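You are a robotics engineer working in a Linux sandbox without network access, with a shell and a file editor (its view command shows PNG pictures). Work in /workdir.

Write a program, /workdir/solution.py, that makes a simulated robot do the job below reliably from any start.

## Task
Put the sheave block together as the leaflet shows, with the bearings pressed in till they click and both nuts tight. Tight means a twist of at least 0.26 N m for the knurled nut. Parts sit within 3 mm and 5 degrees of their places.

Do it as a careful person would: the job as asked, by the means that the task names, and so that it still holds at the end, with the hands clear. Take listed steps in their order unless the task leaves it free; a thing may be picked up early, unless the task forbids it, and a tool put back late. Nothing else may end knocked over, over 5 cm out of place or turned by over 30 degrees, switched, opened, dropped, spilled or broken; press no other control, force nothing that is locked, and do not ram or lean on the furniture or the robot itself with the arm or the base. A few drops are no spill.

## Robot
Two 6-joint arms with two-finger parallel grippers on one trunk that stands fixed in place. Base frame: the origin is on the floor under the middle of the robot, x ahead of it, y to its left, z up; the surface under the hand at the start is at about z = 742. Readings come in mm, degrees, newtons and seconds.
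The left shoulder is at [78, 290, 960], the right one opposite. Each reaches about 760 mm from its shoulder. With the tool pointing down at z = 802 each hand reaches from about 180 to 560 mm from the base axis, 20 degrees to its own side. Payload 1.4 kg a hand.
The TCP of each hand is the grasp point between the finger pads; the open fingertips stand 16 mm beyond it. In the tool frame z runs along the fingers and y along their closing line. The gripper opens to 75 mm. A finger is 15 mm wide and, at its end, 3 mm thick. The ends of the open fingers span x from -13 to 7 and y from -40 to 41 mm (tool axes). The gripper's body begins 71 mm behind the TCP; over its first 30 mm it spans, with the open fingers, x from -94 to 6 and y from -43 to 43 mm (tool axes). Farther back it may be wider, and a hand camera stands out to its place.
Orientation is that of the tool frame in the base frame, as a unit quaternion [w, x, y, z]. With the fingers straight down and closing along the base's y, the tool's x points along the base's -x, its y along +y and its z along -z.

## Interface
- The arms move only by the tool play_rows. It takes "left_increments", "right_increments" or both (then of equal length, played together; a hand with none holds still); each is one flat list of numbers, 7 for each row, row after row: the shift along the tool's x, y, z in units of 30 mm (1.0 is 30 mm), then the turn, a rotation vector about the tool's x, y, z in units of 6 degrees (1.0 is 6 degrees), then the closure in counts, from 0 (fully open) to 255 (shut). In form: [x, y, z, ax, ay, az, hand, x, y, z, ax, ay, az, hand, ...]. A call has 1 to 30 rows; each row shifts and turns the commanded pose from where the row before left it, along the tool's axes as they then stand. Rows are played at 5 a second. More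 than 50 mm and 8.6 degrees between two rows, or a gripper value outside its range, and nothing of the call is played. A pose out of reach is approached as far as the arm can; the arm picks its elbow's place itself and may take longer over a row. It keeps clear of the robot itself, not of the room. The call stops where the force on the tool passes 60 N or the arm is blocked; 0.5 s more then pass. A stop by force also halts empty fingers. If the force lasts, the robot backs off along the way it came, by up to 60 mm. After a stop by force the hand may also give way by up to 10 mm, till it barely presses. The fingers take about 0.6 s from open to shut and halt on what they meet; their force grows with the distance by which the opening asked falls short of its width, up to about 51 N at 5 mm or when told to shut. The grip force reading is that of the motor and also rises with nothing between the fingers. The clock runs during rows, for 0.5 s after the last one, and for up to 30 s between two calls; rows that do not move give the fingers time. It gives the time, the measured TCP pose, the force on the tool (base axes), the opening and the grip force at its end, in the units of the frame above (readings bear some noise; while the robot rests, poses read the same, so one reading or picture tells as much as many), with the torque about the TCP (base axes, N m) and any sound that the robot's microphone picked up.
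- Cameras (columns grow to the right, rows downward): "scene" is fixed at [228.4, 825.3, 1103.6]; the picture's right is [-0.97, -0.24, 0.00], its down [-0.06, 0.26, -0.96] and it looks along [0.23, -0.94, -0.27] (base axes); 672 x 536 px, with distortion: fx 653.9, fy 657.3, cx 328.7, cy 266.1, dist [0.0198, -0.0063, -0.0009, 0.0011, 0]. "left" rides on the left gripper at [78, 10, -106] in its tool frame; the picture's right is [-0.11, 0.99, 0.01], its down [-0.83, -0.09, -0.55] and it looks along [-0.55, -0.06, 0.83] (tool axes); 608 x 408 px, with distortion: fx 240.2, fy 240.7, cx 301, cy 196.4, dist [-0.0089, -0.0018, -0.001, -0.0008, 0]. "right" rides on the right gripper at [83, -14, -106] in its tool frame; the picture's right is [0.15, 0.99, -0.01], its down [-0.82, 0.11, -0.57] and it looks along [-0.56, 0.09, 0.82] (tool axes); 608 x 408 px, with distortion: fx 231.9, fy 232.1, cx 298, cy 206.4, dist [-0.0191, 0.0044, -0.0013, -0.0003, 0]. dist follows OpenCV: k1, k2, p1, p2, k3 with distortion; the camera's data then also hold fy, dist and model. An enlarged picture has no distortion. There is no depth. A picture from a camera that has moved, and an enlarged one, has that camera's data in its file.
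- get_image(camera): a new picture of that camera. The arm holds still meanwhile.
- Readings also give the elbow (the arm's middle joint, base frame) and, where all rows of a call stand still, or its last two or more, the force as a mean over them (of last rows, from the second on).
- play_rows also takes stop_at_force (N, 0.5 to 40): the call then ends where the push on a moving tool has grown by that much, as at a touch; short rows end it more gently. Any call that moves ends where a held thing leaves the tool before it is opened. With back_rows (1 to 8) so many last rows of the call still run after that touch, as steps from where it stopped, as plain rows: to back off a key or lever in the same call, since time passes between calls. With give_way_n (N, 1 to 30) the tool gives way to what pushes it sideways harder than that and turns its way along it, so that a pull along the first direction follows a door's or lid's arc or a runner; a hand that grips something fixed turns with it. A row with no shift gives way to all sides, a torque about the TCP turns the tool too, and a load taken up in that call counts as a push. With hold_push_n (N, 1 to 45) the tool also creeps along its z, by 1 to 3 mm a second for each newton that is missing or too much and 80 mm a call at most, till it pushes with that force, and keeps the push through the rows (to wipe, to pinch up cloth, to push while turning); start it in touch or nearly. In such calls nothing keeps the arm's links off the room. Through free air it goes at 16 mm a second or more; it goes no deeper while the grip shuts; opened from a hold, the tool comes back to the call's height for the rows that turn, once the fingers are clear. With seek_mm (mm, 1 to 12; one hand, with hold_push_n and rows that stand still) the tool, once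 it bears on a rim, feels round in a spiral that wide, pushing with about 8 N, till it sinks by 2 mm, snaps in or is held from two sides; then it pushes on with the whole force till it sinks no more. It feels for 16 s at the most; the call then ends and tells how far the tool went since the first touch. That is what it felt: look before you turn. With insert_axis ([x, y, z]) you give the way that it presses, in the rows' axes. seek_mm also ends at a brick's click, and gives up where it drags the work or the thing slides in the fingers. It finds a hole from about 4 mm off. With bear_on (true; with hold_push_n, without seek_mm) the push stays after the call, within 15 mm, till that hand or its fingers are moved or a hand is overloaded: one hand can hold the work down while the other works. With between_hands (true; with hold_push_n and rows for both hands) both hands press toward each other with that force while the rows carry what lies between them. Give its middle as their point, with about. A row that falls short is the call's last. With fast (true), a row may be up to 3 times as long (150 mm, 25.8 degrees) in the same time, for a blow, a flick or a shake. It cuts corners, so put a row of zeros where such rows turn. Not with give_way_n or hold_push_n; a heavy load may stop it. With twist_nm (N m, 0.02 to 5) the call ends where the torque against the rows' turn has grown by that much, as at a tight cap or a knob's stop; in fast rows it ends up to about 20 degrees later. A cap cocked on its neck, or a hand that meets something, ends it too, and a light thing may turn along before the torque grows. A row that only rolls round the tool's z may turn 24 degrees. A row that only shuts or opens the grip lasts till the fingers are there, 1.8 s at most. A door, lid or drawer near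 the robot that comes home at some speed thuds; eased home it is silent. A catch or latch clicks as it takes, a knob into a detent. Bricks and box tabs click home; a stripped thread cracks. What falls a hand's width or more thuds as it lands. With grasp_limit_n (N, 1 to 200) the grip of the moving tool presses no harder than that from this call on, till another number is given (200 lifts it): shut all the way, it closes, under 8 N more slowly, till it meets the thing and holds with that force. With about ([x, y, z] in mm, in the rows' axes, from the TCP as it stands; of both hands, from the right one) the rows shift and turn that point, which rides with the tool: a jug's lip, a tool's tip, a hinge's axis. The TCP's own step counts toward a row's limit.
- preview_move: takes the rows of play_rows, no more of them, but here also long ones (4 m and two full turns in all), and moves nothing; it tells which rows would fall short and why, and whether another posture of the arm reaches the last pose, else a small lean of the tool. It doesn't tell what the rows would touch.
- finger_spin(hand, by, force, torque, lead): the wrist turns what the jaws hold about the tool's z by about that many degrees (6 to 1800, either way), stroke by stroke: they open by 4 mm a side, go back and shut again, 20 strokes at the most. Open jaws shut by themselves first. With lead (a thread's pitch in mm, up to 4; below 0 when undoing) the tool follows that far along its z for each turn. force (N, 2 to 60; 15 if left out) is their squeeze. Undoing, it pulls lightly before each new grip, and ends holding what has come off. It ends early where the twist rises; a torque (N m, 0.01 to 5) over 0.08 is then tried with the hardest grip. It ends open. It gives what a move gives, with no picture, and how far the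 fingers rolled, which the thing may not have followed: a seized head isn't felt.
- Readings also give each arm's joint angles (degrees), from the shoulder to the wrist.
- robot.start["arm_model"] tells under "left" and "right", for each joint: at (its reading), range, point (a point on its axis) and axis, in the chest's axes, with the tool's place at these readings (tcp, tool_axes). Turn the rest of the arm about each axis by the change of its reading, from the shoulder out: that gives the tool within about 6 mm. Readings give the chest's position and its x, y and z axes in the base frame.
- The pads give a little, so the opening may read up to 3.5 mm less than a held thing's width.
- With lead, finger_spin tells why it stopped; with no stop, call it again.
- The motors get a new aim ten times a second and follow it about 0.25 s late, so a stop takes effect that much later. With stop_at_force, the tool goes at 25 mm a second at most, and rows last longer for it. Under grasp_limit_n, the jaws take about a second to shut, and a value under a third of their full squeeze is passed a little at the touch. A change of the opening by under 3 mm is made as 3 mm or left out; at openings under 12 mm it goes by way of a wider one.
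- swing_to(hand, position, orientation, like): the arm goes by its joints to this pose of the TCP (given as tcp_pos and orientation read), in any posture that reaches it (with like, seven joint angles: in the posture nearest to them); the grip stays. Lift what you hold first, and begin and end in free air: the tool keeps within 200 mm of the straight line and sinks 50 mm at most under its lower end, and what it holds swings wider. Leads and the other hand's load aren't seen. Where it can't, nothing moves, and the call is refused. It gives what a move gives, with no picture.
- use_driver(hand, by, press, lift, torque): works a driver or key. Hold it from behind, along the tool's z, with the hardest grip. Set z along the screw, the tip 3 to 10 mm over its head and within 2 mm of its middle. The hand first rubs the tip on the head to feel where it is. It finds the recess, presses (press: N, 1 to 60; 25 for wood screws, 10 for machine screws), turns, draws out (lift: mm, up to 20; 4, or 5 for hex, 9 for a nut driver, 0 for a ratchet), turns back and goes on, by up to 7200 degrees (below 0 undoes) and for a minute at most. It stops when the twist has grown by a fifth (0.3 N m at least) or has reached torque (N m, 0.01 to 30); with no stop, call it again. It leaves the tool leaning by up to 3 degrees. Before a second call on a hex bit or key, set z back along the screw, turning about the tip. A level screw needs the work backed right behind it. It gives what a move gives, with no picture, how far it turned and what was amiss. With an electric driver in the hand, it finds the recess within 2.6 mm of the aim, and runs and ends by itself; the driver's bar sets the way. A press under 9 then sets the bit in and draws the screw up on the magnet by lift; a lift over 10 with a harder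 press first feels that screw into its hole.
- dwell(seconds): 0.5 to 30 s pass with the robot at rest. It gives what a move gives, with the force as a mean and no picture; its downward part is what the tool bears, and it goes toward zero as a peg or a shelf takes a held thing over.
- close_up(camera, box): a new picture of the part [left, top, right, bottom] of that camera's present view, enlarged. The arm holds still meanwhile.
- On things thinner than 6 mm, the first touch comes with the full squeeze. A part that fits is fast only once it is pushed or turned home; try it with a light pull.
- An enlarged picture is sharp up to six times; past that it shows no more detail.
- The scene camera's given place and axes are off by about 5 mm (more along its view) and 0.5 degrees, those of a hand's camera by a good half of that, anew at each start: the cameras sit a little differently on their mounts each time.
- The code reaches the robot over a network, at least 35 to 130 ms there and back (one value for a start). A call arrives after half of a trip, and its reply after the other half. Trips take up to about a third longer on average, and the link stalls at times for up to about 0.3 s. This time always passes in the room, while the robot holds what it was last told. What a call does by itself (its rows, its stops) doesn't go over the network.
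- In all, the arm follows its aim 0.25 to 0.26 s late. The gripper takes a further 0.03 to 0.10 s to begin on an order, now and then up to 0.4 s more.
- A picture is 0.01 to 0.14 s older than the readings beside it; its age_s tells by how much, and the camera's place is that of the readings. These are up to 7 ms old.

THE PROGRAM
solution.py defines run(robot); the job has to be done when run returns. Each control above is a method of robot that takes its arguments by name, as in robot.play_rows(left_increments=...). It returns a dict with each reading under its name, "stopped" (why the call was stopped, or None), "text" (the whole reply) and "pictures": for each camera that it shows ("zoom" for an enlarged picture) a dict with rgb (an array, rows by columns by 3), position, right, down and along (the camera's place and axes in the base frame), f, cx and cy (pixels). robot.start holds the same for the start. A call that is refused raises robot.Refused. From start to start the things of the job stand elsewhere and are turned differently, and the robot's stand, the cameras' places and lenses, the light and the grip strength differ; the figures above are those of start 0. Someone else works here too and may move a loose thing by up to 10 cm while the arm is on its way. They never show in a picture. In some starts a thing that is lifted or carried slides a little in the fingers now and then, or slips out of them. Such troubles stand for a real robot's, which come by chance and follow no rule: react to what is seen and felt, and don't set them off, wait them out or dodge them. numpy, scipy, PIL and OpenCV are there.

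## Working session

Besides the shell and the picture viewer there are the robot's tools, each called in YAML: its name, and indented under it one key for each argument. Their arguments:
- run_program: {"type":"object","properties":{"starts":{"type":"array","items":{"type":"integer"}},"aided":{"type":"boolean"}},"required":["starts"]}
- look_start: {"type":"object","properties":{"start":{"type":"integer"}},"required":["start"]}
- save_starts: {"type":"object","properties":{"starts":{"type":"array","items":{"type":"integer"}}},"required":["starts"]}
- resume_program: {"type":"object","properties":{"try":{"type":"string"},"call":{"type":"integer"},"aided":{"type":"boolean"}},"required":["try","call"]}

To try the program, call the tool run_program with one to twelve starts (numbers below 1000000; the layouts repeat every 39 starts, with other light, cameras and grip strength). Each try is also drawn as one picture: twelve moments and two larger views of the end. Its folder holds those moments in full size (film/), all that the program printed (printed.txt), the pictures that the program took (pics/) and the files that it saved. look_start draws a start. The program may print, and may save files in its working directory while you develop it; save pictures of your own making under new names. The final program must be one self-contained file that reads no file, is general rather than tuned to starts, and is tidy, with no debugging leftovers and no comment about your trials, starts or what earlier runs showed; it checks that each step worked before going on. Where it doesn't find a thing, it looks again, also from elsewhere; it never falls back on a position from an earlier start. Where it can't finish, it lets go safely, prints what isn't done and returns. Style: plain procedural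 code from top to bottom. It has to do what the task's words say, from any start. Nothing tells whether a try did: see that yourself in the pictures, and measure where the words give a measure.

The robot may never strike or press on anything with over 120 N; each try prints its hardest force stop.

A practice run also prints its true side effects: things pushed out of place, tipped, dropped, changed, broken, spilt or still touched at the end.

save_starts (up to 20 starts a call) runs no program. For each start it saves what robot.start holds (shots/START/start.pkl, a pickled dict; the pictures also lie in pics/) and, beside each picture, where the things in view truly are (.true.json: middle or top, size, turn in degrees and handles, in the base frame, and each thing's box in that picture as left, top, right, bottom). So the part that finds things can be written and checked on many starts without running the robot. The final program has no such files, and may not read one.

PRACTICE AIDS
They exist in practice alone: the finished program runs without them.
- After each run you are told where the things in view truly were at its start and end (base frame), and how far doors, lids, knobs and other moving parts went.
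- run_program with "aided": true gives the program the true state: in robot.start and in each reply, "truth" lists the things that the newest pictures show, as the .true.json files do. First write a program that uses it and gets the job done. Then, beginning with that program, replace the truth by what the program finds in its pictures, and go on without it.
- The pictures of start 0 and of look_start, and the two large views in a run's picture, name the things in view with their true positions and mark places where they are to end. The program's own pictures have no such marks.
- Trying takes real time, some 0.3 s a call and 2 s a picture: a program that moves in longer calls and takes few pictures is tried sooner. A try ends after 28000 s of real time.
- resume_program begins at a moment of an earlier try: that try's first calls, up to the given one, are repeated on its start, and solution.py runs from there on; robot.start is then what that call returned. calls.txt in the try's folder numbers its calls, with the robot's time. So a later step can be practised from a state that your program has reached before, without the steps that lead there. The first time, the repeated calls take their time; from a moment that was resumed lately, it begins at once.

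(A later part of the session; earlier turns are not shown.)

resume_program:
  try: "015_start0"
  call: 530
  aided: true

```text
start 0: the program ran to its end; ended at 1030 s after 123 calls; force stops 0; side effects: tp nut0 is still touched; picture: runs/019_start0/film.png
truly, at the start (base frame, mm): pulley wall plate middle [467.0, -6.0, 778.0], turned -85.0 degrees; cover plate middle [352.0, -48.0, 756.0], turned -97.0 degrees; steel pillar middle [366.0, 241.0, 765.0], turned -61.0 degrees; brass spacer middle [543.0, 3.0, 747.0], turned 37.0 degrees; brass spacer middle [378.0, 120.0, 747.0], turned -159.0 degrees; pulley sheave middle [282.0, -273.0, 751.0], turned 160.0 degrees; keeper roller middle [299.0, 81.0, 764.0], turned -18.0 degrees; thick washer middle [515.0, 295.0, 759.0], turned -133.0 degrees; brass spacer middle [405.0, -195.0, 747.0], turned 60.0 degrees; brass spacer middle [389.0, 190.0, 747.0], turned -15.0 degrees; pulley sheave middle [499.0, -243.0, 751.0], turned 178.0 degrees; keeper roller middle [441.0, 140.0, 764.0], turned 18.0 degrees; thick washer middle [500.0, 233.0, 759.0], turned -120.0 degrees; flanged bearing middle [370.0, -381.0, 750.0], turned 72.0 degrees; knurled nut middle [516.0, -169.0, 749.0], turned 35.0 degrees; flanged bearing middle [449.0, -333.0, 750.0], turned 56.0 degrees
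truly, at the end (base frame, mm): pulley wall plate middle [466.0, -6.0, 778.0], turned -85.0 degrees; cover plate middle [466.0, -6.0, 795.0], turned -85.0 degrees; steel pillar middle [467.0, -6.0, 771.0], turned -88.0 degrees; pulley sheave middle [472.0, -60.0, 767.0], turned 169.0 degrees; keeper roller middle [475.0, -100.0, 770.0], turned -49.0 degrees; thick washer middle [471.0, -60.0, 799.0], turned -142.0 degrees; brass spacer middle [461.0, 48.0, 788.0], turned -28.0 degrees; pulley sheave middle [462.0, 48.0, 767.0], turned -118.0 degrees; keeper roller middle [458.0, 87.0, 770.0], turned 13.0 degrees; thick washer middle [461.0, 48.0, 799.0], turned -115.0 degrees; flanged bearing middle [472.0, -60.0, 775.0], turned 104.0 degrees; knurled nut middle [471.0, -60.0, 808.0], turned 51.0 degrees; flanged bearing middle [462.0, 48.0, 775.0], turned 103.0 degrees; knurled nut middle [276.0, -36.0, 749.0], turned 1.0 degrees; cover rest middle [351.0, -53.0, 748.0], turned -101.0 degrees; leaflet middle [712.0, 123.0, 875.0], turned -96.0 degrees
Traceback (most recent call last):
  File "solution.py", line 1083, in run
    try: main(robot,restore(robot,*RESUME) if RESUME else None)
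         ~~~~^^^^^^^^^^^^^^^^^^^^^^^^^^^^^^^^^^^^^^^^^^^^^^^^^^
  File "solution.py", line 1113, in main
    play(job,arm,lead(arm,[tool_over(job,arm,dict(plan,put=b+a*DEG),x,height-(4 if k<2 else 1)) for a in part])[0]); st('turn')
    ~~~~^^^^^^^^^^^^^^^^^^^^^^^^^^^^^^^^^^^^^^^^^^^^^^^^^^^^^^^^^^^^^^^^^^^^^^^^^^^^^^^^^^^^^^^^^^^^^^^^^^^^^^^^^^^
  File "solution.py", line 291, in play
    raise Trouble(f"the {arm['name']} arm stopped: {reply['stopped'] or 'out of reach'}")
<run_path>.Trouble: the right arm stopped: stopped in row 12 (right hand): the held thing left the tool; the commanded pose is now the measured one
```

```bash
cd /workdir && d=$(ls -d runs/* | tail -1); echo $d; cut -c1-190 $d/dev.txt | grep -v -E 'look |held |seat |stops so' | awk 'NR<16 || NR>42'
```

```text
runs/019_start0
538 at grip [ 1.24 -0.32  2.11]
539 at grip [ 0.34  0.18 -0.12]
540 shut 29.0 23.1
542 plan right 1.71 [14.   15.64 29.96]
548 peck [ 1.29  0.82 -8.59] [-1.37 -1.23  1.9 ]
549 lower 64 [ 1.72  0.79 64.17] [-0.24 -0.69  1.6 ]
554 height 65.35 [([466.0, -6.0, 778.0], -85.0), ([471.0, -60.0, 815.0], 51.0)]
556 turn [-0.79 -1.13 64.84] [0.75 0.49 0.7 ] [0.02, 0.12, 0.1] 29.3 2.49 -0.93
557 turn [-0.51 -0.35 64.48] [-3.   -0.81  1.1 ] [0.0, 0.11, 0.09] 29.3 -85.64 -0.65
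562 height 64.85 [([466.0, -6.0, 778.0], -85.0), ([471.0, -60.0, 815.0], -124.0)]
564 turn [-0.8  -0.39 64.43] [ 7.93 -0.07  1.8 ] [0.03, 0.12, 0.11] 29.5 2.19 -0.55
565 turn [-0.17 -0.31 63.75] [-8.09  0.39  0.2 ] [-0.03, 0.05, 0.11] 29.5 -85.48 -0.89
570 height 64.33 [([466.0, -6.0, 778.0], -85.0), ([471.0, -60.0, 814.0], 61.0)]
572 turn [-0.89 -1.36 64.31] [8.88 0.19 1.  ] [-0.11, 0.09, 0.13] 30.2 2.09 -0.58
573 turn [-0.69 -0.28 63.51] [-10.19   1.14  -0.5 ] [0.02, -0.1, 0.09] 30.2 -85.56 -0.9
650 height 57.02 [([467.0, -6.0, 778.0], -85.0), ([472.0, -60.0, 808.0], 105.0)]
653 EXC Traceback (most recent call last):
  File "solution.py", line 1083, in run
    try: main(robot,restore(robot,*RESUME) if RESUME else None)
         ~~~~^^^^^^^^^^^^^^^^^^^^^^^^^^^^^^^^^^^^^^^^^^^^^^^^^^
  File "solution.py", line 1113, in main
    play(job,arm,lead(arm,[tool_over(job,arm,dict(plan,put=b+a*DEG),x,height-(4 if k<2 else 1)) for a in part])[0]); st('turn')
    ~~~~^^^^^^^^^^^^^^^^^^^^^^^^^^^^^^^^^^^^^^^^^^^^^^^^^^^^^^^^^^^^^^^^^^^^^^^^^^^^^^^^^^^^^^^^^^^^^^^^^^^^^^^^^^^
  File "solution.py", line 291, in play
    raise Trouble(f"the {arm['name']} arm stopped: {reply['stopped'] or 'out of reach'}")
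```

```bash
cd /workdir && ls . src dev && cat build.sh && wc -l src/*.py && cat src/10_core.py
```

```text
.:
__pycache__
build.sh
dev
pics
runs
shots
solution.py
src
start0
tools.py
v

dev:
ba.pkl
ba0.py
base0.py
cloud0.npy
cloud10.npy
cloud20.npy
cloud29.npy
cloud3.npy
cloud4.npy
ctl0.pkl
ctl10.pkl
ctl20.pkl
ctl29.pkl
ctl3.pkl
err0.pkl
err10.pkl
err20.pkl
err29.pkl
err3.pkl
err4.pkl
geo.py
keep.npy
kin.py
lib.py
load.py
m0.pkl
m10.pkl
m20.pkl
m29.pkl
m3.pkl
mkresume.py
show.py
t1.py
t10.py
t11.py
t12.py
t13.py
t14.py
t15.py
t16.py
t17.py
t18.py
t19.py
t2.py
t20.py
t21.py
t22.py
t23.py
t24.py
t25.py
t26.py
t27.py
t28.py
t29.py
t3.py
t30.py
t31.py
t32.py
t4.py
t5.py
t6.py
t7.py
t8.py
t9.py
tail_a1.py
tail_log.py
tail_m1.py
tail_p1.py
tail_resume.py
tail_survey.py
tail_x1.py
tail_x2.py
tail_x3.py
tail_x4.py
tail_x5.py
tail_x6.py

src:
10_core.py
15_parts.py
20_pics.py
30_edges.py
40_calib.py
45_find.py
50_plan.py
60_hands.py
#!/bin/bash
# usage: build.sh [tail files...]   -> solution.py ; always refreshes dev/lib.py
cd /workdir
cat src/*.py > dev/lib.py
cat src/*.py "$@" > solution.py
python3 -m py_compile solution.py
  340 src/10_core.py
   39 src/15_parts.py
   59 src/20_pics.py
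  156 src/30_edges.py
  129 src/40_calib.py
   28 src/45_find.py
   73 src/50_plan.py
  209 src/60_hands.py
 1033 total
"""Puts the sheave block together with two soft arms and their hand cameras.

Lengths are in mm and angles in radians, unless a name or a comment says otherwise.
A pose is a 4 x 4 matrix in the base frame. All that is known about the robot and
the work is kept in one dict, `job`, which every step reads and updates.
"""
from itertools import combinations

import cv2
import numpy as np
from scipy.linalg import block_diag
from scipy.spatial.transform import Rotation

DEG = np.pi / 180
UP = np.array([0.0, 0.0, 1.0])

# ---------------------------------------------------------------- the robot
SHOULDER = np.array([60.0, 300.0, 960.0])   # on the first axis of the left arm
SHOULDER_OUT, UPPER_ARM, FOREARM, ELBOW_STEP, WRIST = 20.0, 264.0, 245.0, 60.0, 74.0
WRIST_TO_TCP = np.array([44.0, 0.0, 166.0])
JOINT_LOW = np.array([-100, -60, 30, -80, -70, -113]) * DEG    # ranges less a margin
JOINT_HIGH = np.array([100, 112, 153, 83, 70, 113]) * DEG
JOINT_LAG = np.array([0.3, 0.6, 0.55, 0.45, 0.4, 0.4]) * DEG   # first guess of the friction
JOINT_STIFFNESS = np.array([80, 80, 80, 10, 10, 10]) * 1000.0  # N mm per radian
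TRUNK_FRONT, TRUNK_TOP, SHOULDER_ROOM = 195.0, 890.0, 150.0    # bounds for a hand's camera
FULL_GAP = 75.0
PINCH = np.array([2.0, 0.0, 11.0])          # the point of the pads that holds a part
# A finger from its tip back, in the tool frame: z, x of the back edge, thickness.
FINGER = [(16, -4.3, 2.5), (0, -18.5, 5.3), (-13, -26.2, 7.6), (-26, -33.8, 13), (-44, -70, 22),
          (-50, -96, 24), (-65, -96, 24)]
FINGER_FRONT = 7.1
TABLE_GUESS = 742.0

# Errors of an arm: joint zeros (6), shift and turn of the camera (6) and of the arm's foot (6),
# sag for each N m at the shoulder, elbow and wrist (3), and play (1).
ERROR_MEAN = np.r_[0, 0.4, np.zeros(14), -1.2, 0, 0.045, 0.03, 0.15, 0.12] * DEG
ERROR_SPREAD = np.r_[np.array([0.5, 0.6, 1, 2.5, 2.5, 2.5]) * DEG, 2.5, 2.5, 2.5, [0.2 * DEG] * 3,
                     10, 4, 4, np.array([0.3, 0.45, 0.01, 0.015, 0.03, 0.2, 0.04]) * DEG]
MOUNT_ERRORS, FOOT_ERRORS = slice(6, 12), slice(12, 18)
CAMERA_STRAY = np.array([0.3] * 3 + [0.07 * DEG] * 3)    # what these errors leave unexplained
EDGE_NOISE = 2.0                            # pixels; generous, as neighbours err alike


class Trouble(Exception):
    """A step did not work; its text says what was seen or felt."""


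# ---------------------------------------------------------------- geometry
def turn(axis, angle):
    c, s = np.cos(angle), np.sin(angle)
    if axis == "x":
        return np.array([[1, 0, 0], [0, c, -s], [0, s, c]])
    if axis == "y":
        return np.array([[c, 0, s], [0, 1, 0], [-s, 0, c]])
    return np.array([[c, -s, 0], [s, c, 0], [0, 0, 1]])


def make_pose(position, rotation=None):
    pose = np.eye(4)
    pose[:3, 3] = position
    if rotation is not None:
        pose[:3, :3] = rotation
    return pose


def small_pose(six):
    return make_pose(six[:3], cv2.Rodrigues(np.array(six[3:6], float))[0])


def six_of(pose):
    return np.r_[pose[:3, 3], Rotation.from_matrix(pose[:3, :3]).as_rotvec()]


def apply(pose, points):
    return np.asarray(points, float) @ pose[:3, :3].T + pose[:3, 3]


def invert(pose):
    return make_pose(-pose[:3, :3].T @ pose[:3, 3], pose[:3, :3].T)


def shifted(pose, shift):
    return make_pose(pose[:3, 3] + shift, pose[:3, :3])


def unit(vectors):
    return vectors / (np.linalg.norm(vectors, axis=-1, keepdims=True) + 1e-12)


def wrap(angle, period=2 * np.pi):
    return (angle + period / 2) % period - period / 2


def yaw_of(pose):
    return np.arctan2(pose[1, 0], pose[0, 0])


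def hand_pose(point, heading, tilt):
    """The tool with its pinch at `point`, its pads upright, leaning by `tilt` toward `heading`."""
    rotation = turn("z", heading) @ turn("y", np.pi - tilt)
    return make_pose(point - rotation @ PINCH, rotation)


def hand_angles(pose):
    heading = np.arctan2(-pose[0, 1], pose[1, 1])
    along = turn("z", -heading) @ pose[:3, 2]
    return heading, np.arctan2(along[0], -along[2])


def hand_hulls(gap):
    """Corners of the convex pieces of the fingers and of the gripper's body, in the tool frame."""
    hulls = [[(x, y, z) for x in (-94, 7) for y in (-44, 44) for z in (-101, -60)]]
    for side in (-1, 1):
        for piece in zip(FINGER, FINGER[1:]):
            hulls.append([(x, side * (gap / 2 + y), z) for z, back, thick in piece
                          for x in (back, FINGER_FRONT) for y in (0, thick)])
    return np.array(hulls, float)


# ---------------------------------------------------------------- kinematics
def chain(arm, q):
    """The tool's pose, a point on each joint's axis, and the axes."""
    r0 = turn("z", q[0])
    r1, r2, r3 = (r0 @ turn("y", pitch) for pitch in np.cumsum(q[1:4]))
    r5 = r3 @ turn("x", -q[4]) @ turn("z", -q[5])
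    p1 = arm["base"] + SHOULDER_OUT * r0[:, 0]
    p2 = p1 + UPPER_ARM * r1[:, 2]
    p3 = p2 + FOREARM * r2[:, 2] - ELBOW_STEP * r2[:, 0]
    p4 = p3 + WRIST * r3[:, 2]
    return (make_pose(p4 + r5 @ WRIST_TO_TCP, r5), np.array([arm["base"], p1, p2, p3, p4, p4]),
            np.array([UP, r0[:, 1], r0[:, 1], r0[:, 1], -r3[:, 0], -r5[:, 2]]))


def jacobian(arm, q, point):
    _, points, axes = chain(arm, q)
    return np.vstack([np.cross(axes, point - points).T, axes.T])


def solve_joints(arm, pose):
    """The joints of a faultless arm at this pose; out of reach, the elbow is straight."""
    wrist = pose[:3, 3] - pose[:3, :3] @ WRIST_TO_TCP - arm["base"]
    swivel = np.arctan2(wrist[1], wrist[0])
    rest = turn("z", -swivel) @ pose[:3, :3]
    pitch = np.arctan2(rest[0, 2], rest[2, 2]) % (2 * np.pi)
    sway = np.arcsin(np.clip(rest[1, 2], -1, 1))
    rest = (turn("y", pitch) @ turn("x", -sway)).T @ rest
    out = np.hypot(wrist[0], wrist[1]) - SHOULDER_OUT - WRIST * np.sin(pitch)
    up = wrist[2] - WRIST * np.cos(pitch)
    fore = np.hypot(FOREARM, ELBOW_STEP)
    cosine = np.clip((out**2 + up**2 - UPPER_ARM**2 - fore**2) / (2 * UPPER_ARM * fore), -1, 1)
    bend = np.arccos(cosine)
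    shoulder = np.arctan2(out, up) - np.arctan2(fore * np.sin(bend), UPPER_ARM + fore * cosine)
    elbow = bend + np.arctan2(ELBOW_STEP, FOREARM)
    return np.array([swivel, shoulder, elbow, pitch - shoulder - elbow, sway, -yaw_of(rest)])


def joint_errors(arm, q, play, errors):
    """How far the links stand from what the motors read."""
    tool, points, axes = chain(arm, q)
    masses = np.array([0, 1.2, 1.0, 0.45, 0.4, 0.7])
    centres = np.vstack([(points[:5] + points[1:]) / 2, apply(tool, [-34, 0, -86])])
    carried = np.cumsum(masses[::-1])[::-1, None]
    lever = np.cumsum((masses[:, None] * centres)[::-1], axis=0)[::-1] - carried * points
    load = 0.00981 * (lever[:, 0] * axes[:, 1] - lever[:, 1] * axes[:, 0])
    slack = errors[21] * np.array([1, 0.3, 0, 0, 0.4, 0.25])
    return errors[:6] + errors[[18, 18, 19, 20, 20, 20]] * load - slack * play


def foot_error(arm, errors):
    return make_pose(arm["base"]) @ small_pose(errors[FOOT_ERRORS]) @ make_pose(-arm["base"])


def true_pose(arm, q, play, errors):
    return foot_error(arm, errors) @ chain(arm, q + joint_errors(arm, q, play, errors))[0]


def tool_pose(arm):
    return true_pose(arm, arm["q"], arm["play"], arm["errors"])


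def camera_mount(arm):
    return arm["mount"] @ small_pose(arm["errors"][MOUNT_ERRORS])


def joints_for(arm, pose, play=0.0):
    """The motor angles at which the tool truly has this pose."""
    q = solve_joints(arm, invert(foot_error(arm, arm["errors"])) @ pose)
    return q - joint_errors(arm, q - arm["errors"][:6], play, arm["errors"])


def joint_room(arm, pose):
    """The angle left before a joint ends or the hand meets the trunk; below zero it is out of reach."""
    q = solve_joints(arm, invert(foot_error(arm, arm["errors"])) @ pose) - arm["errors"][:6]
    eye = apply(chain(arm, q)[0], arm["mount"][:3, 3])
    free = min(max(eye[0] - TRUNK_FRONT, eye[2] - TRUNK_TOP),
               np.linalg.norm((eye - arm["base"])[:2]) - SHOULDER_ROOM)
    return min(np.min(q - JOINT_LOW), np.min(JOINT_HIGH - q), 0.5 * DEG * free)


def bearing_from(arm, point):
    return np.arctan2(point[1] - arm["base"][1], point[0] - arm["base"][0])


# ---------------------------------------------------------------- readings
def read_pose(reply, name):
    w, x, y, z = reply[name + "_orientation"]
    return make_pose(reply[name + "_tcp_pos"], Rotation.from_quat([x, y, z, w]).as_matrix())


def read_camera(picture):
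    axes = np.array([picture["right"], picture["down"], picture["along"]]).T
    return make_pose(picture["position"], Rotation.from_matrix(axes).as_matrix())


def read_joints(arm, reply):
    """The joint angles, sharpened by the tool's pose, which is given more finely."""
    a, side = reply[arm["name"] + "_joint angles"], arm["side"]
    q = np.array([-side * a[0], a[1], a[3], a[4], side * (a[5] - 90), side * a[6]]) * DEG
    tool, read = chain(arm, q)[0], read_pose(reply, arm["name"])
    miss = np.r_[read[:3, 3] - tool[:3, 3],
                 Rotation.from_matrix(read[:3, :3] @ tool[:3, :3].T).as_rotvec()]
    weight = np.array([0.01] * 3 + [1.0] * 3)
    rows = np.vstack([jacobian(arm, q, tool[:3, 3]) * weight[:, None], np.eye(6)])
    return q + np.linalg.lstsq(rows, np.r_[miss * weight, np.zeros(6)], rcond=None)[0]


def take_readings(job, reply):
    for arm in job["arms"]:
        q = read_joints(arm, reply)
        arm["play"] = np.clip(arm["play"] + (q - arm["q"]) / (0.15 * DEG), -1, 1)
        arm["q"], arm["gap"] = q, reply[arm["name"] + "_finger_gap"]
        if arm["held"]:
            arm["held"]["pose"] = tool_pose(arm) @ arm["hold"]
    job["reply"] = reply


def new_job(robot):
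    job = {"robot": robot, "arms": [], "table": TABLE_GUESS, "things": [], "clutter": np.zeros((0, 3)),
           "views": [], "stations": [], "links": []}
    for name, side in (("left", 1), ("right", -1)):
        arm = {"name": name, "side": side, "base": SHOULDER * [1, side, 1],
               "errors": ERROR_MEAN.copy(), "play": np.zeros(6), "lag": JOINT_LAG.copy(),
               "grip": FULL_GAP, "held": None, "blur": 0.04,
               "prior": (ERROR_MEAN.copy(), np.diag(ERROR_SPREAD**-2))}
        arm["q"] = arm["aim"] = read_joints(arm, robot.start)
        picture = robot.start["pictures"][name]
        arm["mount"] = invert(chain(arm, arm["q"])[0]) @ read_camera(picture)
        arm["lens"] = {"f": picture["f"], "centre": np.array([picture["cx"], picture["cy"]]),
                       "size": np.array(picture["rgb"].shape[1::-1])}
        job["arms"].append(arm)
    take_readings(job, robot.start)
    return job


# ---------------------------------------------------------------- moving
def swing(job, arm, q):
    """Goes by the joints; afterward the commanded pose is known exactly."""
    pose = chain(arm, q)[0]
    x, y, z, w = Rotation.from_matrix(pose[:3, :3]).as_quat().tolist()
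    take_readings(job, job["robot"].swing_to(hand=arm["name"], position=pose[:3, 3].tolist(),
                                             orientation=[w, x, y, z]))
    arm["aim"] = q


def steady(job, arm):
    """Sets the commanded pose anew, as it strays a little with every call of rows."""
    swing(job, arm, arm["aim"])


def play(job, arm, aims, grips=None, **options):
    """Commands these motor angles and openings, one row for each, or more for a long step."""
    rows, pose = [], chain(arm, arm["aim"])[0]
    for aim, grip in zip(aims, grips or [arm["grip"]] * len(aims)):
        step = invert(pose) @ chain(arm, aim)[0]
        angle = Rotation.from_matrix(step[:3, :3]).magnitude()
        count = max(np.linalg.norm(step[:3, 3]) / 45, angle / (8.2 * DEG))
        count = 1 + int(count / 3 if options.get("fast") else count)
        for q in np.linspace(arm["aim"], aim, count + 1)[1:]:
            step = invert(pose) @ chain(arm, q)[0]
            pose = pose @ step
            rows.append(np.r_[step[:3, 3] / 30,
                              Rotation.from_matrix(step[:3, :3]).as_rotvec() / (6 * DEG),
                              round(255 * (1 - min(grip, FULL_GAP) / FULL_GAP))])
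        arm["aim"], arm["grip"] = aim, grip
    for first in range(0, len(rows), 30):
        numbers = np.ravel(rows[first:first + 30]).tolist()
        reply = job["robot"].play_rows(**{arm["name"] + "_increments": numbers}, **options)
        take_readings(job, reply)
        if reply["stopped"] or "out of reach" in reply["text"]:
            swing(job, arm, arm["q"])
            raise Trouble(f"the {arm['name']} arm stopped: {reply['stopped'] or 'out of reach'}")


def set_grip(job, arm, gap, **options):
    play(job, arm, [arm["aim"]] * 2, [gap] * 2, **options)


def lead(arm, poses):
    """Motor aims that take the tool through these poses, ahead of it by the joints' friction."""
    aims, last = [], arm["q"] - joints_for(arm, tool_pose(arm), arm["play"])
    last = last + joints_for(arm, tool_pose(arm))
    way = np.clip((arm["aim"] - arm["q"]) / arm["lag"], -1, 1)
    for pose in poses:
        q = joints_for(arm, pose)
        way = np.clip(way + (q - last) / (0.12 * DEG), -1, 1)
        aims.append(joints_for(arm, pose, way) + way * arm["lag"])
        last = q
    return aims, way


def line(start, end, step):
    """Poses along a straight line, at most `step` apart, which slow down toward the end."""
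    first, last = (np.r_[apply(pose, PINCH), hand_angles(pose)] for pose in (start, end))
    change = last - first
    count = max(np.linalg.norm(change[:3]) / step, np.linalg.norm(change[3:]) / (7 * DEG))
    shares = np.linspace(0, 1, int(count) + 2)[1:]
    if count > 2:
        shares = np.r_[shares[:-1], 1 - 0.3 * shares[0], 1]
    sways = [Rotation.from_matrix(hand_pose(0, *v[3:])[:3, :3].T @ pose[:3, :3]).as_rotvec()
             for v, pose in ((first, start), (last, end))]
    poses = []
    for share in shares:
        v = first + share * change
        sway = small_pose(np.r_[0, 0, 0, sways[0] + share * (sways[1] - sways[0])])
        poses.append(hand_pose(v[:3], v[3], v[4]) @ make_pose(PINCH) @ sway @ make_pose(-PINCH))
    return poses


def move(job, arm, *corners, step=30.0):
    """Moves through free air along straight lines, and learns the friction from the miss."""
    poses, before = [tool_pose(arm)], arm["q"]
    for corner in corners:
        poses += line(poses[-1], corner, step)
    aims, way = lead(arm, poses[1:])
    play(job, arm, [np.clip(aim, JOINT_LOW - 4 * DEG, JOINT_HIGH + 4 * DEG) for aim in aims + aims[-1:]])
    miss = np.clip(arm["q"] - joints_for(arm, poses[-1], way), -DEG, DEG)
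    miss *= (np.abs(arm["q"] - before) > 2 * DEG) & (np.abs(way) == 1)
    arm["lag"] = np.clip(arm["lag"] - 0.1 * miss * way, 0.4 * JOINT_LAG, 3 * JOINT_LAG)
```

```bash
cd /workdir && cat src/15_parts.py src/20_pics.py src/30_edges.py
```

```text
# ---------------------------------------------------------------- the parts
# Posts on the wall plate: place along the plate, radius, height of the top.
AXLES = [(-54.0, 4.0, 72.5), (54.0, 4.0, 72.5)]
MIDDLE_POST = [(0.0, 4.0, 55.5)]
END_POSTS = [(-94.0, 3.0, 55.5), (94.0, 3.0, 55.5)]
POSTS = AXLES + MIDDLE_POST + END_POSTS
PLATE_THICKNESS = 6.0
THREAD_END = 54.0                           # a part can catch on the step there

# A shape stands on z = 0. Drums: x, y, radius, bottom, top. Rings (holes and marks): x, y,
# radius, z. Slabs: half length, half width, bottom, top.
SHAPES = {
    "plate": {"slabs": [(107.8, 41.8, 0, PLATE_THICKNESS)],
              "drums": [(x, 0, r, PLATE_THICKNESS, top - 1) for x, r, top in POSTS],
              "rings": [(x, y, 4.45, PLATE_THICKNESS) for x in (-92, 92) for y in (-29, 29)]},
    "cover": {"slabs": [(106, 17, 0, 4)], "rings": [(x, 0, r + 0.3, 4) for x, r, _ in POSTS]},
    "spacer": {"drums": [(0, 0, 9, 0.35, 9.65)], "rings": [(0, 0, 4.3, 10)]},
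    "sheave": {"drums": [(0, 0, 28.85, 0.2, 2.1), (0, 0, 28.85, 15.9, 17.8)], "rings": [(0, 0, 11.05, 18)],
               "cores": [(0, 0, 24, 0, 18)]},
    "bearing": {"drums": [(0, 0, 11, 0.9, 10.5), (0, 0, 13, 10.5, 12), (0, 0, 7, 12, 16)],
                "rings": [(0, 0, 4.15, 16), (0, 0, 10.8, 12)]},
    "pillar": {"drums": [(0, 0, 9, 0.3, 44.7)], "rings": [(0, 0, 4.2, 45)]},
    "roller": {"drums": [(0, 0, 6.93, 0.3, 44.7)], "rings": [(0, 0, 3.3, 45)]},
    "washer": {"drums": [(0, 0, 12, 0, 3)], "rings": [(0, 0, 4.15, 3)]},
    "nut": {"drums": [(0, 0, 16, 0, 14)], "rings": [(0, 0, 4.15, 14)]},
}
# How a part is held: its width between the pads, and the pinch's height over its foot.
GRIPS = {"spacer": (18, 8.5), "sheave": (58, 14), "bearing": (26, 11), "pillar": (18, 38),
         "roller": (14, 38), "cover": (34, 3), "washer": (24, 3), "nut": (32, 9)}


# The leaflet's steps: the kind of part, its posts, and the height of its foot when it is home.
STEPS = [("spacer", AXLES, 6), ("sheave", AXLES, 16), ("bearing", AXLES, 25), ("spacer", AXLES, 41),
         ("pillar", MIDDLE_POST, 6), ("roller", END_POSTS, 6), ("cover", MIDDLE_POST, 51),
         ("washer", AXLES, 55), ("nut", AXLES, 58)]
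CARRY_HEIGHT = 88.0                         # of a carried part's foot, over the table
TILTS = np.array([14, 20, 7, 26, 0, 31, 36, 40]) * DEG     # of the hand, the best first


# ---------------------------------------------------------------- pictures
def project(view, points):
    local = apply(invert(view["camera"]), points)
    return view["f"] * local[..., :2] / np.maximum(local[..., 2:], 1.0) + view["centre"]


def scale_of(view, pose):
    """Pixels for each mm at this pose."""
    return view["f"] / max(apply(invert(view["camera"]), pose[:3, 3])[2], 50)


def take_picture(job, arm, box=None):
    """A picture of the hand's camera, free of distortion; with a box, that part enlarged."""
    if box is None:
        picture = job["robot"].get_image(camera=arm["name"])["pictures"][arm["name"]]
    else:
        reply = job["robot"].close_up(camera=arm["name"], box=[float(side) for side in box])
        picture = reply["pictures"]["zoom"]
    f, cx, cy = picture["f"], picture["cx"] - 0.5, picture["cy"] - 0.5
    rgb, filled = picture["rgb"], np.full(picture["rgb"].shape[:2], 255, np.uint8)
    if box is None and picture.get("dist") is not None:
        lenses = [np.array([[f, 0, cx], [0, fy, cy], [0, 0, 1]]) for fy in (picture["fy"], f)]
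        rgb, filled = (cv2.undistort(image, lenses[0], np.array(picture["dist"], float), None, lenses[1])
                       for image in (rgb, filled))
    view = {"rgb": rgb, "filled": filled // 255, "f": f, "centre": np.array([cx, cy]),
            "arm": arm, "q": arm["q"], "play": arm["play"], "gap": arm["gap"]}
    view["n"] = getattr(job["robot"], "n", 0)  #D
    place_view(view)
    return view


def place_view(view):
    """Works out where the camera stood and which pixels the hand leaves free."""
    arm, free = view["arm"], view["filled"].copy()
    view["tool"] = true_pose(arm, view["q"], view["play"], arm["errors"])
    view["camera"] = view["tool"] @ camera_mount(arm)
    for corners in hand_hulls(view["gap"]):
        pixels = project(view, apply(view["tool"], corners))
        cv2.fillConvexPoly(free, cv2.convexHull(np.round(pixels).astype(np.int32)), 0)
    margin = 3 + 2 * int(view["f"] * arm["blur"])
    view["free"] = cv2.erode(free, np.ones((margin, margin), np.uint8))


def wide_view(arm, tool):
    """What the hand's camera would take in with the tool at this pose."""
    return dict(arm["lens"], camera=tool @ camera_mount(arm))


def zoom_on(job, arm, points, margin):
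    """An enlarged picture that holds these points with a margin (mm) round them."""
    wide = wide_view(arm, tool_pose(arm))
    points = np.atleast_2d(points)
    pixels, size = np.clip(project(wide, points), 0, wide["size"]), wide["size"]
    pad = margin * wide["f"] / np.linalg.norm(points - wide["camera"][:3, 3], axis=1).mean()
    half = size * np.clip(np.max((np.ptp(pixels, axis=0) + 2 * pad) / size), 1 / 6, 0.8) / 2
    middle = np.clip((pixels.min(axis=0) + pixels.max(axis=0)) / 2, half, size - half)
    return take_picture(job, arm, np.r_[middle - half, middle + half])


# ---------------------------------------------------------------- fitting shapes to edges
def line_samples(start, end, spacing):
    start, end = np.array(start, float), np.array(end, float)
    count = int(np.linalg.norm(end - start) / spacing)
    points = start + (np.arange(count)[:, None] + 0.5) / max(count, 1) * (end - start)
    return np.c_[points, np.tile(unit(end - start), (count, 1))]


def ring_samples(x, y, radius, z, spacing):
    angles = np.linspace(0, 2 * np.pi, max(10, int(2 * np.pi * radius / spacing)), endpoint=False)
    c, s = np.cos(angles), np.sin(angles)
    return np.c_[x + radius * c, y + radius * s, z + 0 * c, -s, c, 0 * c]


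def shape_edges(shape, eye, spacing):
    """Points on a shape's edges and outlines as seen from `eye`, each with the edge's direction."""
    samples = [ring_samples(*ring, spacing) for ring in shape.get("rings", [])]
    samples += [line_samples(*ends, spacing) for ends in shape.get("lines", [])]
    for x, y, radius, bottom, top in shape.get("drums", []):
        samples += [ring_samples(x, y, radius, z, spacing) for z in (bottom, top)]
        toward = np.arctan2(eye[1] - y, eye[0] - x)
        spread = np.arccos(min(1.0, radius / (np.hypot(eye[0] - x, eye[1] - y) + 1e-9)))
        for angle in (toward - spread, toward + spread):
            side = x + radius * np.cos(angle), y + radius * np.sin(angle)
            samples.append(line_samples((*side, bottom), (*side, top), spacing))
    for x, y, bottom, top in shape.get("slabs", []):
        corners = [(x, y), (-x, y), (-x, -y), (x, -y)]
        samples += [line_samples((*corners[k - 1], z), (*corners[k], z), 2 * spacing)
                    for k in range(4) for z in (bottom, top)]
    return np.vstack(samples)


def hidden_by(thing, starts, ends, margin):
    """Whether each straight line passes through the thing, grown by `margin`."""
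    local, shape = invert(thing["pose"]), thing["shape"]
    starts = apply(local, starts)
    rays = apply(local, ends) - starts + 1e-9

    def within(axis, low, high):
        limits = (np.array([[low - margin], [high + margin]]) - starts[:, axis]) / rays[:, axis]
        return np.sort(limits, axis=0)

    spans = [[within(0, -x, x), within(1, -y, y), within(2, bottom, top)]
             for x, y, bottom, top in shape.get("slabs", [])]
    square = np.sum(rays[:, :2] ** 2, axis=1)
    for x, y, radius, bottom, top in shape.get("drums", []) + shape.get("cores", []):
        offset = starts[:, :2] - (x, y)
        nearest = -np.sum(offset * rays[:, :2], axis=1) / square
        depth = nearest**2 - (np.sum(offset**2, axis=1) - (radius + margin) ** 2) / square
        spans.append([nearest + np.outer([-1, 1], np.sqrt(np.maximum(depth, 0))), within(2, bottom, top)])
    hidden = np.zeros(len(starts), bool)
    for span in map(np.array, spans):
        hidden |= np.maximum(span[:, 0].max(axis=0), 0) < np.minimum(span[:, 1].min(axis=0), 1)
    return hidden


def in_picture(view, pixels, border=4):
    height, width = view["free"].shape
    x, y = np.moveaxis(np.round(pixels).astype(int), -1, 0)
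    inside = (x >= border) & (y >= border) & (x < width - border) & (y < height - border)
    return inside & (view["free"][y.clip(0, height - 1), x.clip(0, width - 1)] > 0)


def seen_edges(view, thing, pose, others):
    """The thing's visible edges at this pose: pixels, normals, and how they move with the pose."""
    eye, axes = view["camera"][:3, 3], view["camera"][:3, :3]
    samples = shape_edges(thing["shape"], apply(invert(pose), eye), 4 / scale_of(view, pose))
    points = apply(pose, samples[:, :3])
    shown = in_picture(view, project(view, points)) & ((points - eye) @ axes[:, 2] > 20)
    shown &= ~hidden_by(dict(thing, pose=pose), points, eye, -0.1)
    for other in others:
        if other is not thing:
            shown &= ~hidden_by(other, points, eye, 0.8)
    points, along = points[shown], samples[shown, 3:] @ pose[:3, :3].T
    local = (points - eye) @ axes
    flow = axes.T[:2] - (local[:, :2] / local[:, 2:])[:, :, None] * axes[:, 2]
    flow *= (view["f"] / local[:, 2])[:, None, None]
    normals = unit(np.einsum("nij,nj->ni", flow, along))[:, ::-1] * (1, -1)
    flow = np.concatenate([flow, np.cross((points - pose[:3, 3])[:, None], flow)], axis=2)
    return project(view, points), normals, flow @ np.kron(np.eye(2), pose[:3, :3])


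def edge_field(rgb, blur, faint=0.012):
    """Edges as complex numbers: twice the angle of their normal, and a size of up to 1."""
    smooth = cv2.GaussianBlur(np.log(rgb.astype(np.float32) + 25), (0, 0), blur)
    gradient = (cv2.Sobel(smooth, -1, 1, 0) + 1j * cv2.Sobel(smooth, -1, 0, 1)) * (blur / 8)
    return np.mean(gradient**2, axis=2) / (np.mean(np.abs(gradient) ** 2, axis=2) + faint**2)


def search_pose(views, thing, others, changes, grain):
    """The best of these small changes of the thing's pose, which lie about `grain` mm apart."""
    scores = np.zeros(len(changes))
    for view in views:
        pixels, normals, flow = seen_edges(view, thing, thing["pose"], others)
        keep = slice(None, None, 1 + len(pixels) // 300)
        blur = max(1.0, 0.35 * grain * scale_of(view, thing["pose"]))
        field = edge_field(view["rgb"], blur) * view["free"]
        field = np.pad(field[1:-1, 1:-1], 1)
        x, y = np.moveaxis(pixels[keep, :, None] + 0.5 + flow[keep] @ changes.T, 1, 0).astype(int)
        found = field[y.clip(0, field.shape[0] - 1), x.clip(0, field.shape[1] - 1)]
        scores += np.real((normals[keep] @ (1, -1j)) ** 2 @ found)
    return thing["pose"] @ small_pose(changes[np.argmax(scores)])


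def grid(*spans):
    """All combinations of values; each span is (reach, step), or 0 for no change."""
    axes = [np.arange(-int(s[0] / s[1]), int(s[0] / s[1]) + 1) * s[1] if s else [0.0] for s in spans]
    return np.stack(np.meshgrid(*axes, indexing="ij"), axis=-1).reshape(-1, len(spans))


def nearest_edges(view, pixels, normals, reach):
    """How far along each normal the picture has an edge, and how clear it is, from 0 to 1."""
    if "smooth" not in view:
        view["smooth"] = cv2.GaussianBlur(view["rgb"].astype(np.float32), (0, 0), 0.7)
    steps = np.arange(-int(2 * reach) - 2, int(2 * reach) + 3)
    spots = pixels[:, None] + steps[:, None] * normals[:, None]
    sideways = (normals[:, ::-1] * (1, -1))[:, None]
    strips = [cv2.remap(view["smooth"], (spots + side * sideways).astype(np.float32), None,
                        cv2.INTER_LINEAR, borderMode=cv2.BORDER_REPLICATE) for side in (-1.5, 0, 1.5)]
    mean = sum(strips) / 3
    across = np.linalg.norm(mean[:, 2:] - mean[:, :-2], axis=2) / 2
    along = np.linalg.norm(strips[2] - strips[0], axis=2)[:, 2:-2] / 3
    left, peak, right = across[:, :-2], across[:, 1:-1], across[:, 2:]
    faint = 0.025 * (mean[:, 2:-2].mean(axis=2) + 25)
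    clear = peak**2 / (peak**2 + 4 * along**2 + faint**2) * (peak >= left) * (peak > right)
    offsets = steps[2:-2] + np.clip(0.5 * (right - left) / (2 * peak - left - right + 1e-6), -1, 1)
    best = np.arange(len(pixels)), np.argmax(clear * peak**0.3 * np.exp(-0.5 * (offsets / reach) ** 2), 1)
    return offsets[best], clear[best]


def refine_pose(views, thing, others, pose, spread, reaches=(3, 2, 1.5, 1, 1)):
    """Fits the pose to the edges, within about `spread` of the one that the thing is thought to have.

    Gives the pose, the share of its edges that were found, and the inverse of its covariance.
    """
    trust, share = np.diag(np.asarray(spread, float) ** -2), 0.0
    certainty = trust
    for reach in reaches:
        offsets, clear, slopes = np.zeros(0), np.zeros(0), np.zeros((0, 6))
        for view in views:
            pixels, normals, flow = seen_edges(view, thing, pose, others)
            if len(pixels):
                coarse = max(1.0, 0.2 * scale_of(view, pose))
                found = nearest_edges(view, pixels, normals, reach * coarse)
                offsets, clear = np.r_[offsets, found[0] / coarse], np.r_[clear, found[1]]
                slopes = np.vstack([slopes, np.einsum("ni,nij->nj", normals, flow) / coarse])
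        gone, step = six_of(invert(thing["pose"]) @ pose), np.zeros(6)
        for _ in range(4):
            fit = clear / (1 + ((offsets - slopes @ step) / reach) ** 2) ** 2
            certainty = (slopes.T * fit) @ slopes / EDGE_NOISE**2 + trust
            step = np.linalg.solve(certainty, (slopes.T * fit) @ offsets / EDGE_NOISE**2 - trust @ gone)
        pose = pose @ small_pose(step)
        share = np.sum(clear * (np.abs(offsets - slopes @ step) < 1.3)) / max(len(clear), 25)
    return pose, share, certainty
```

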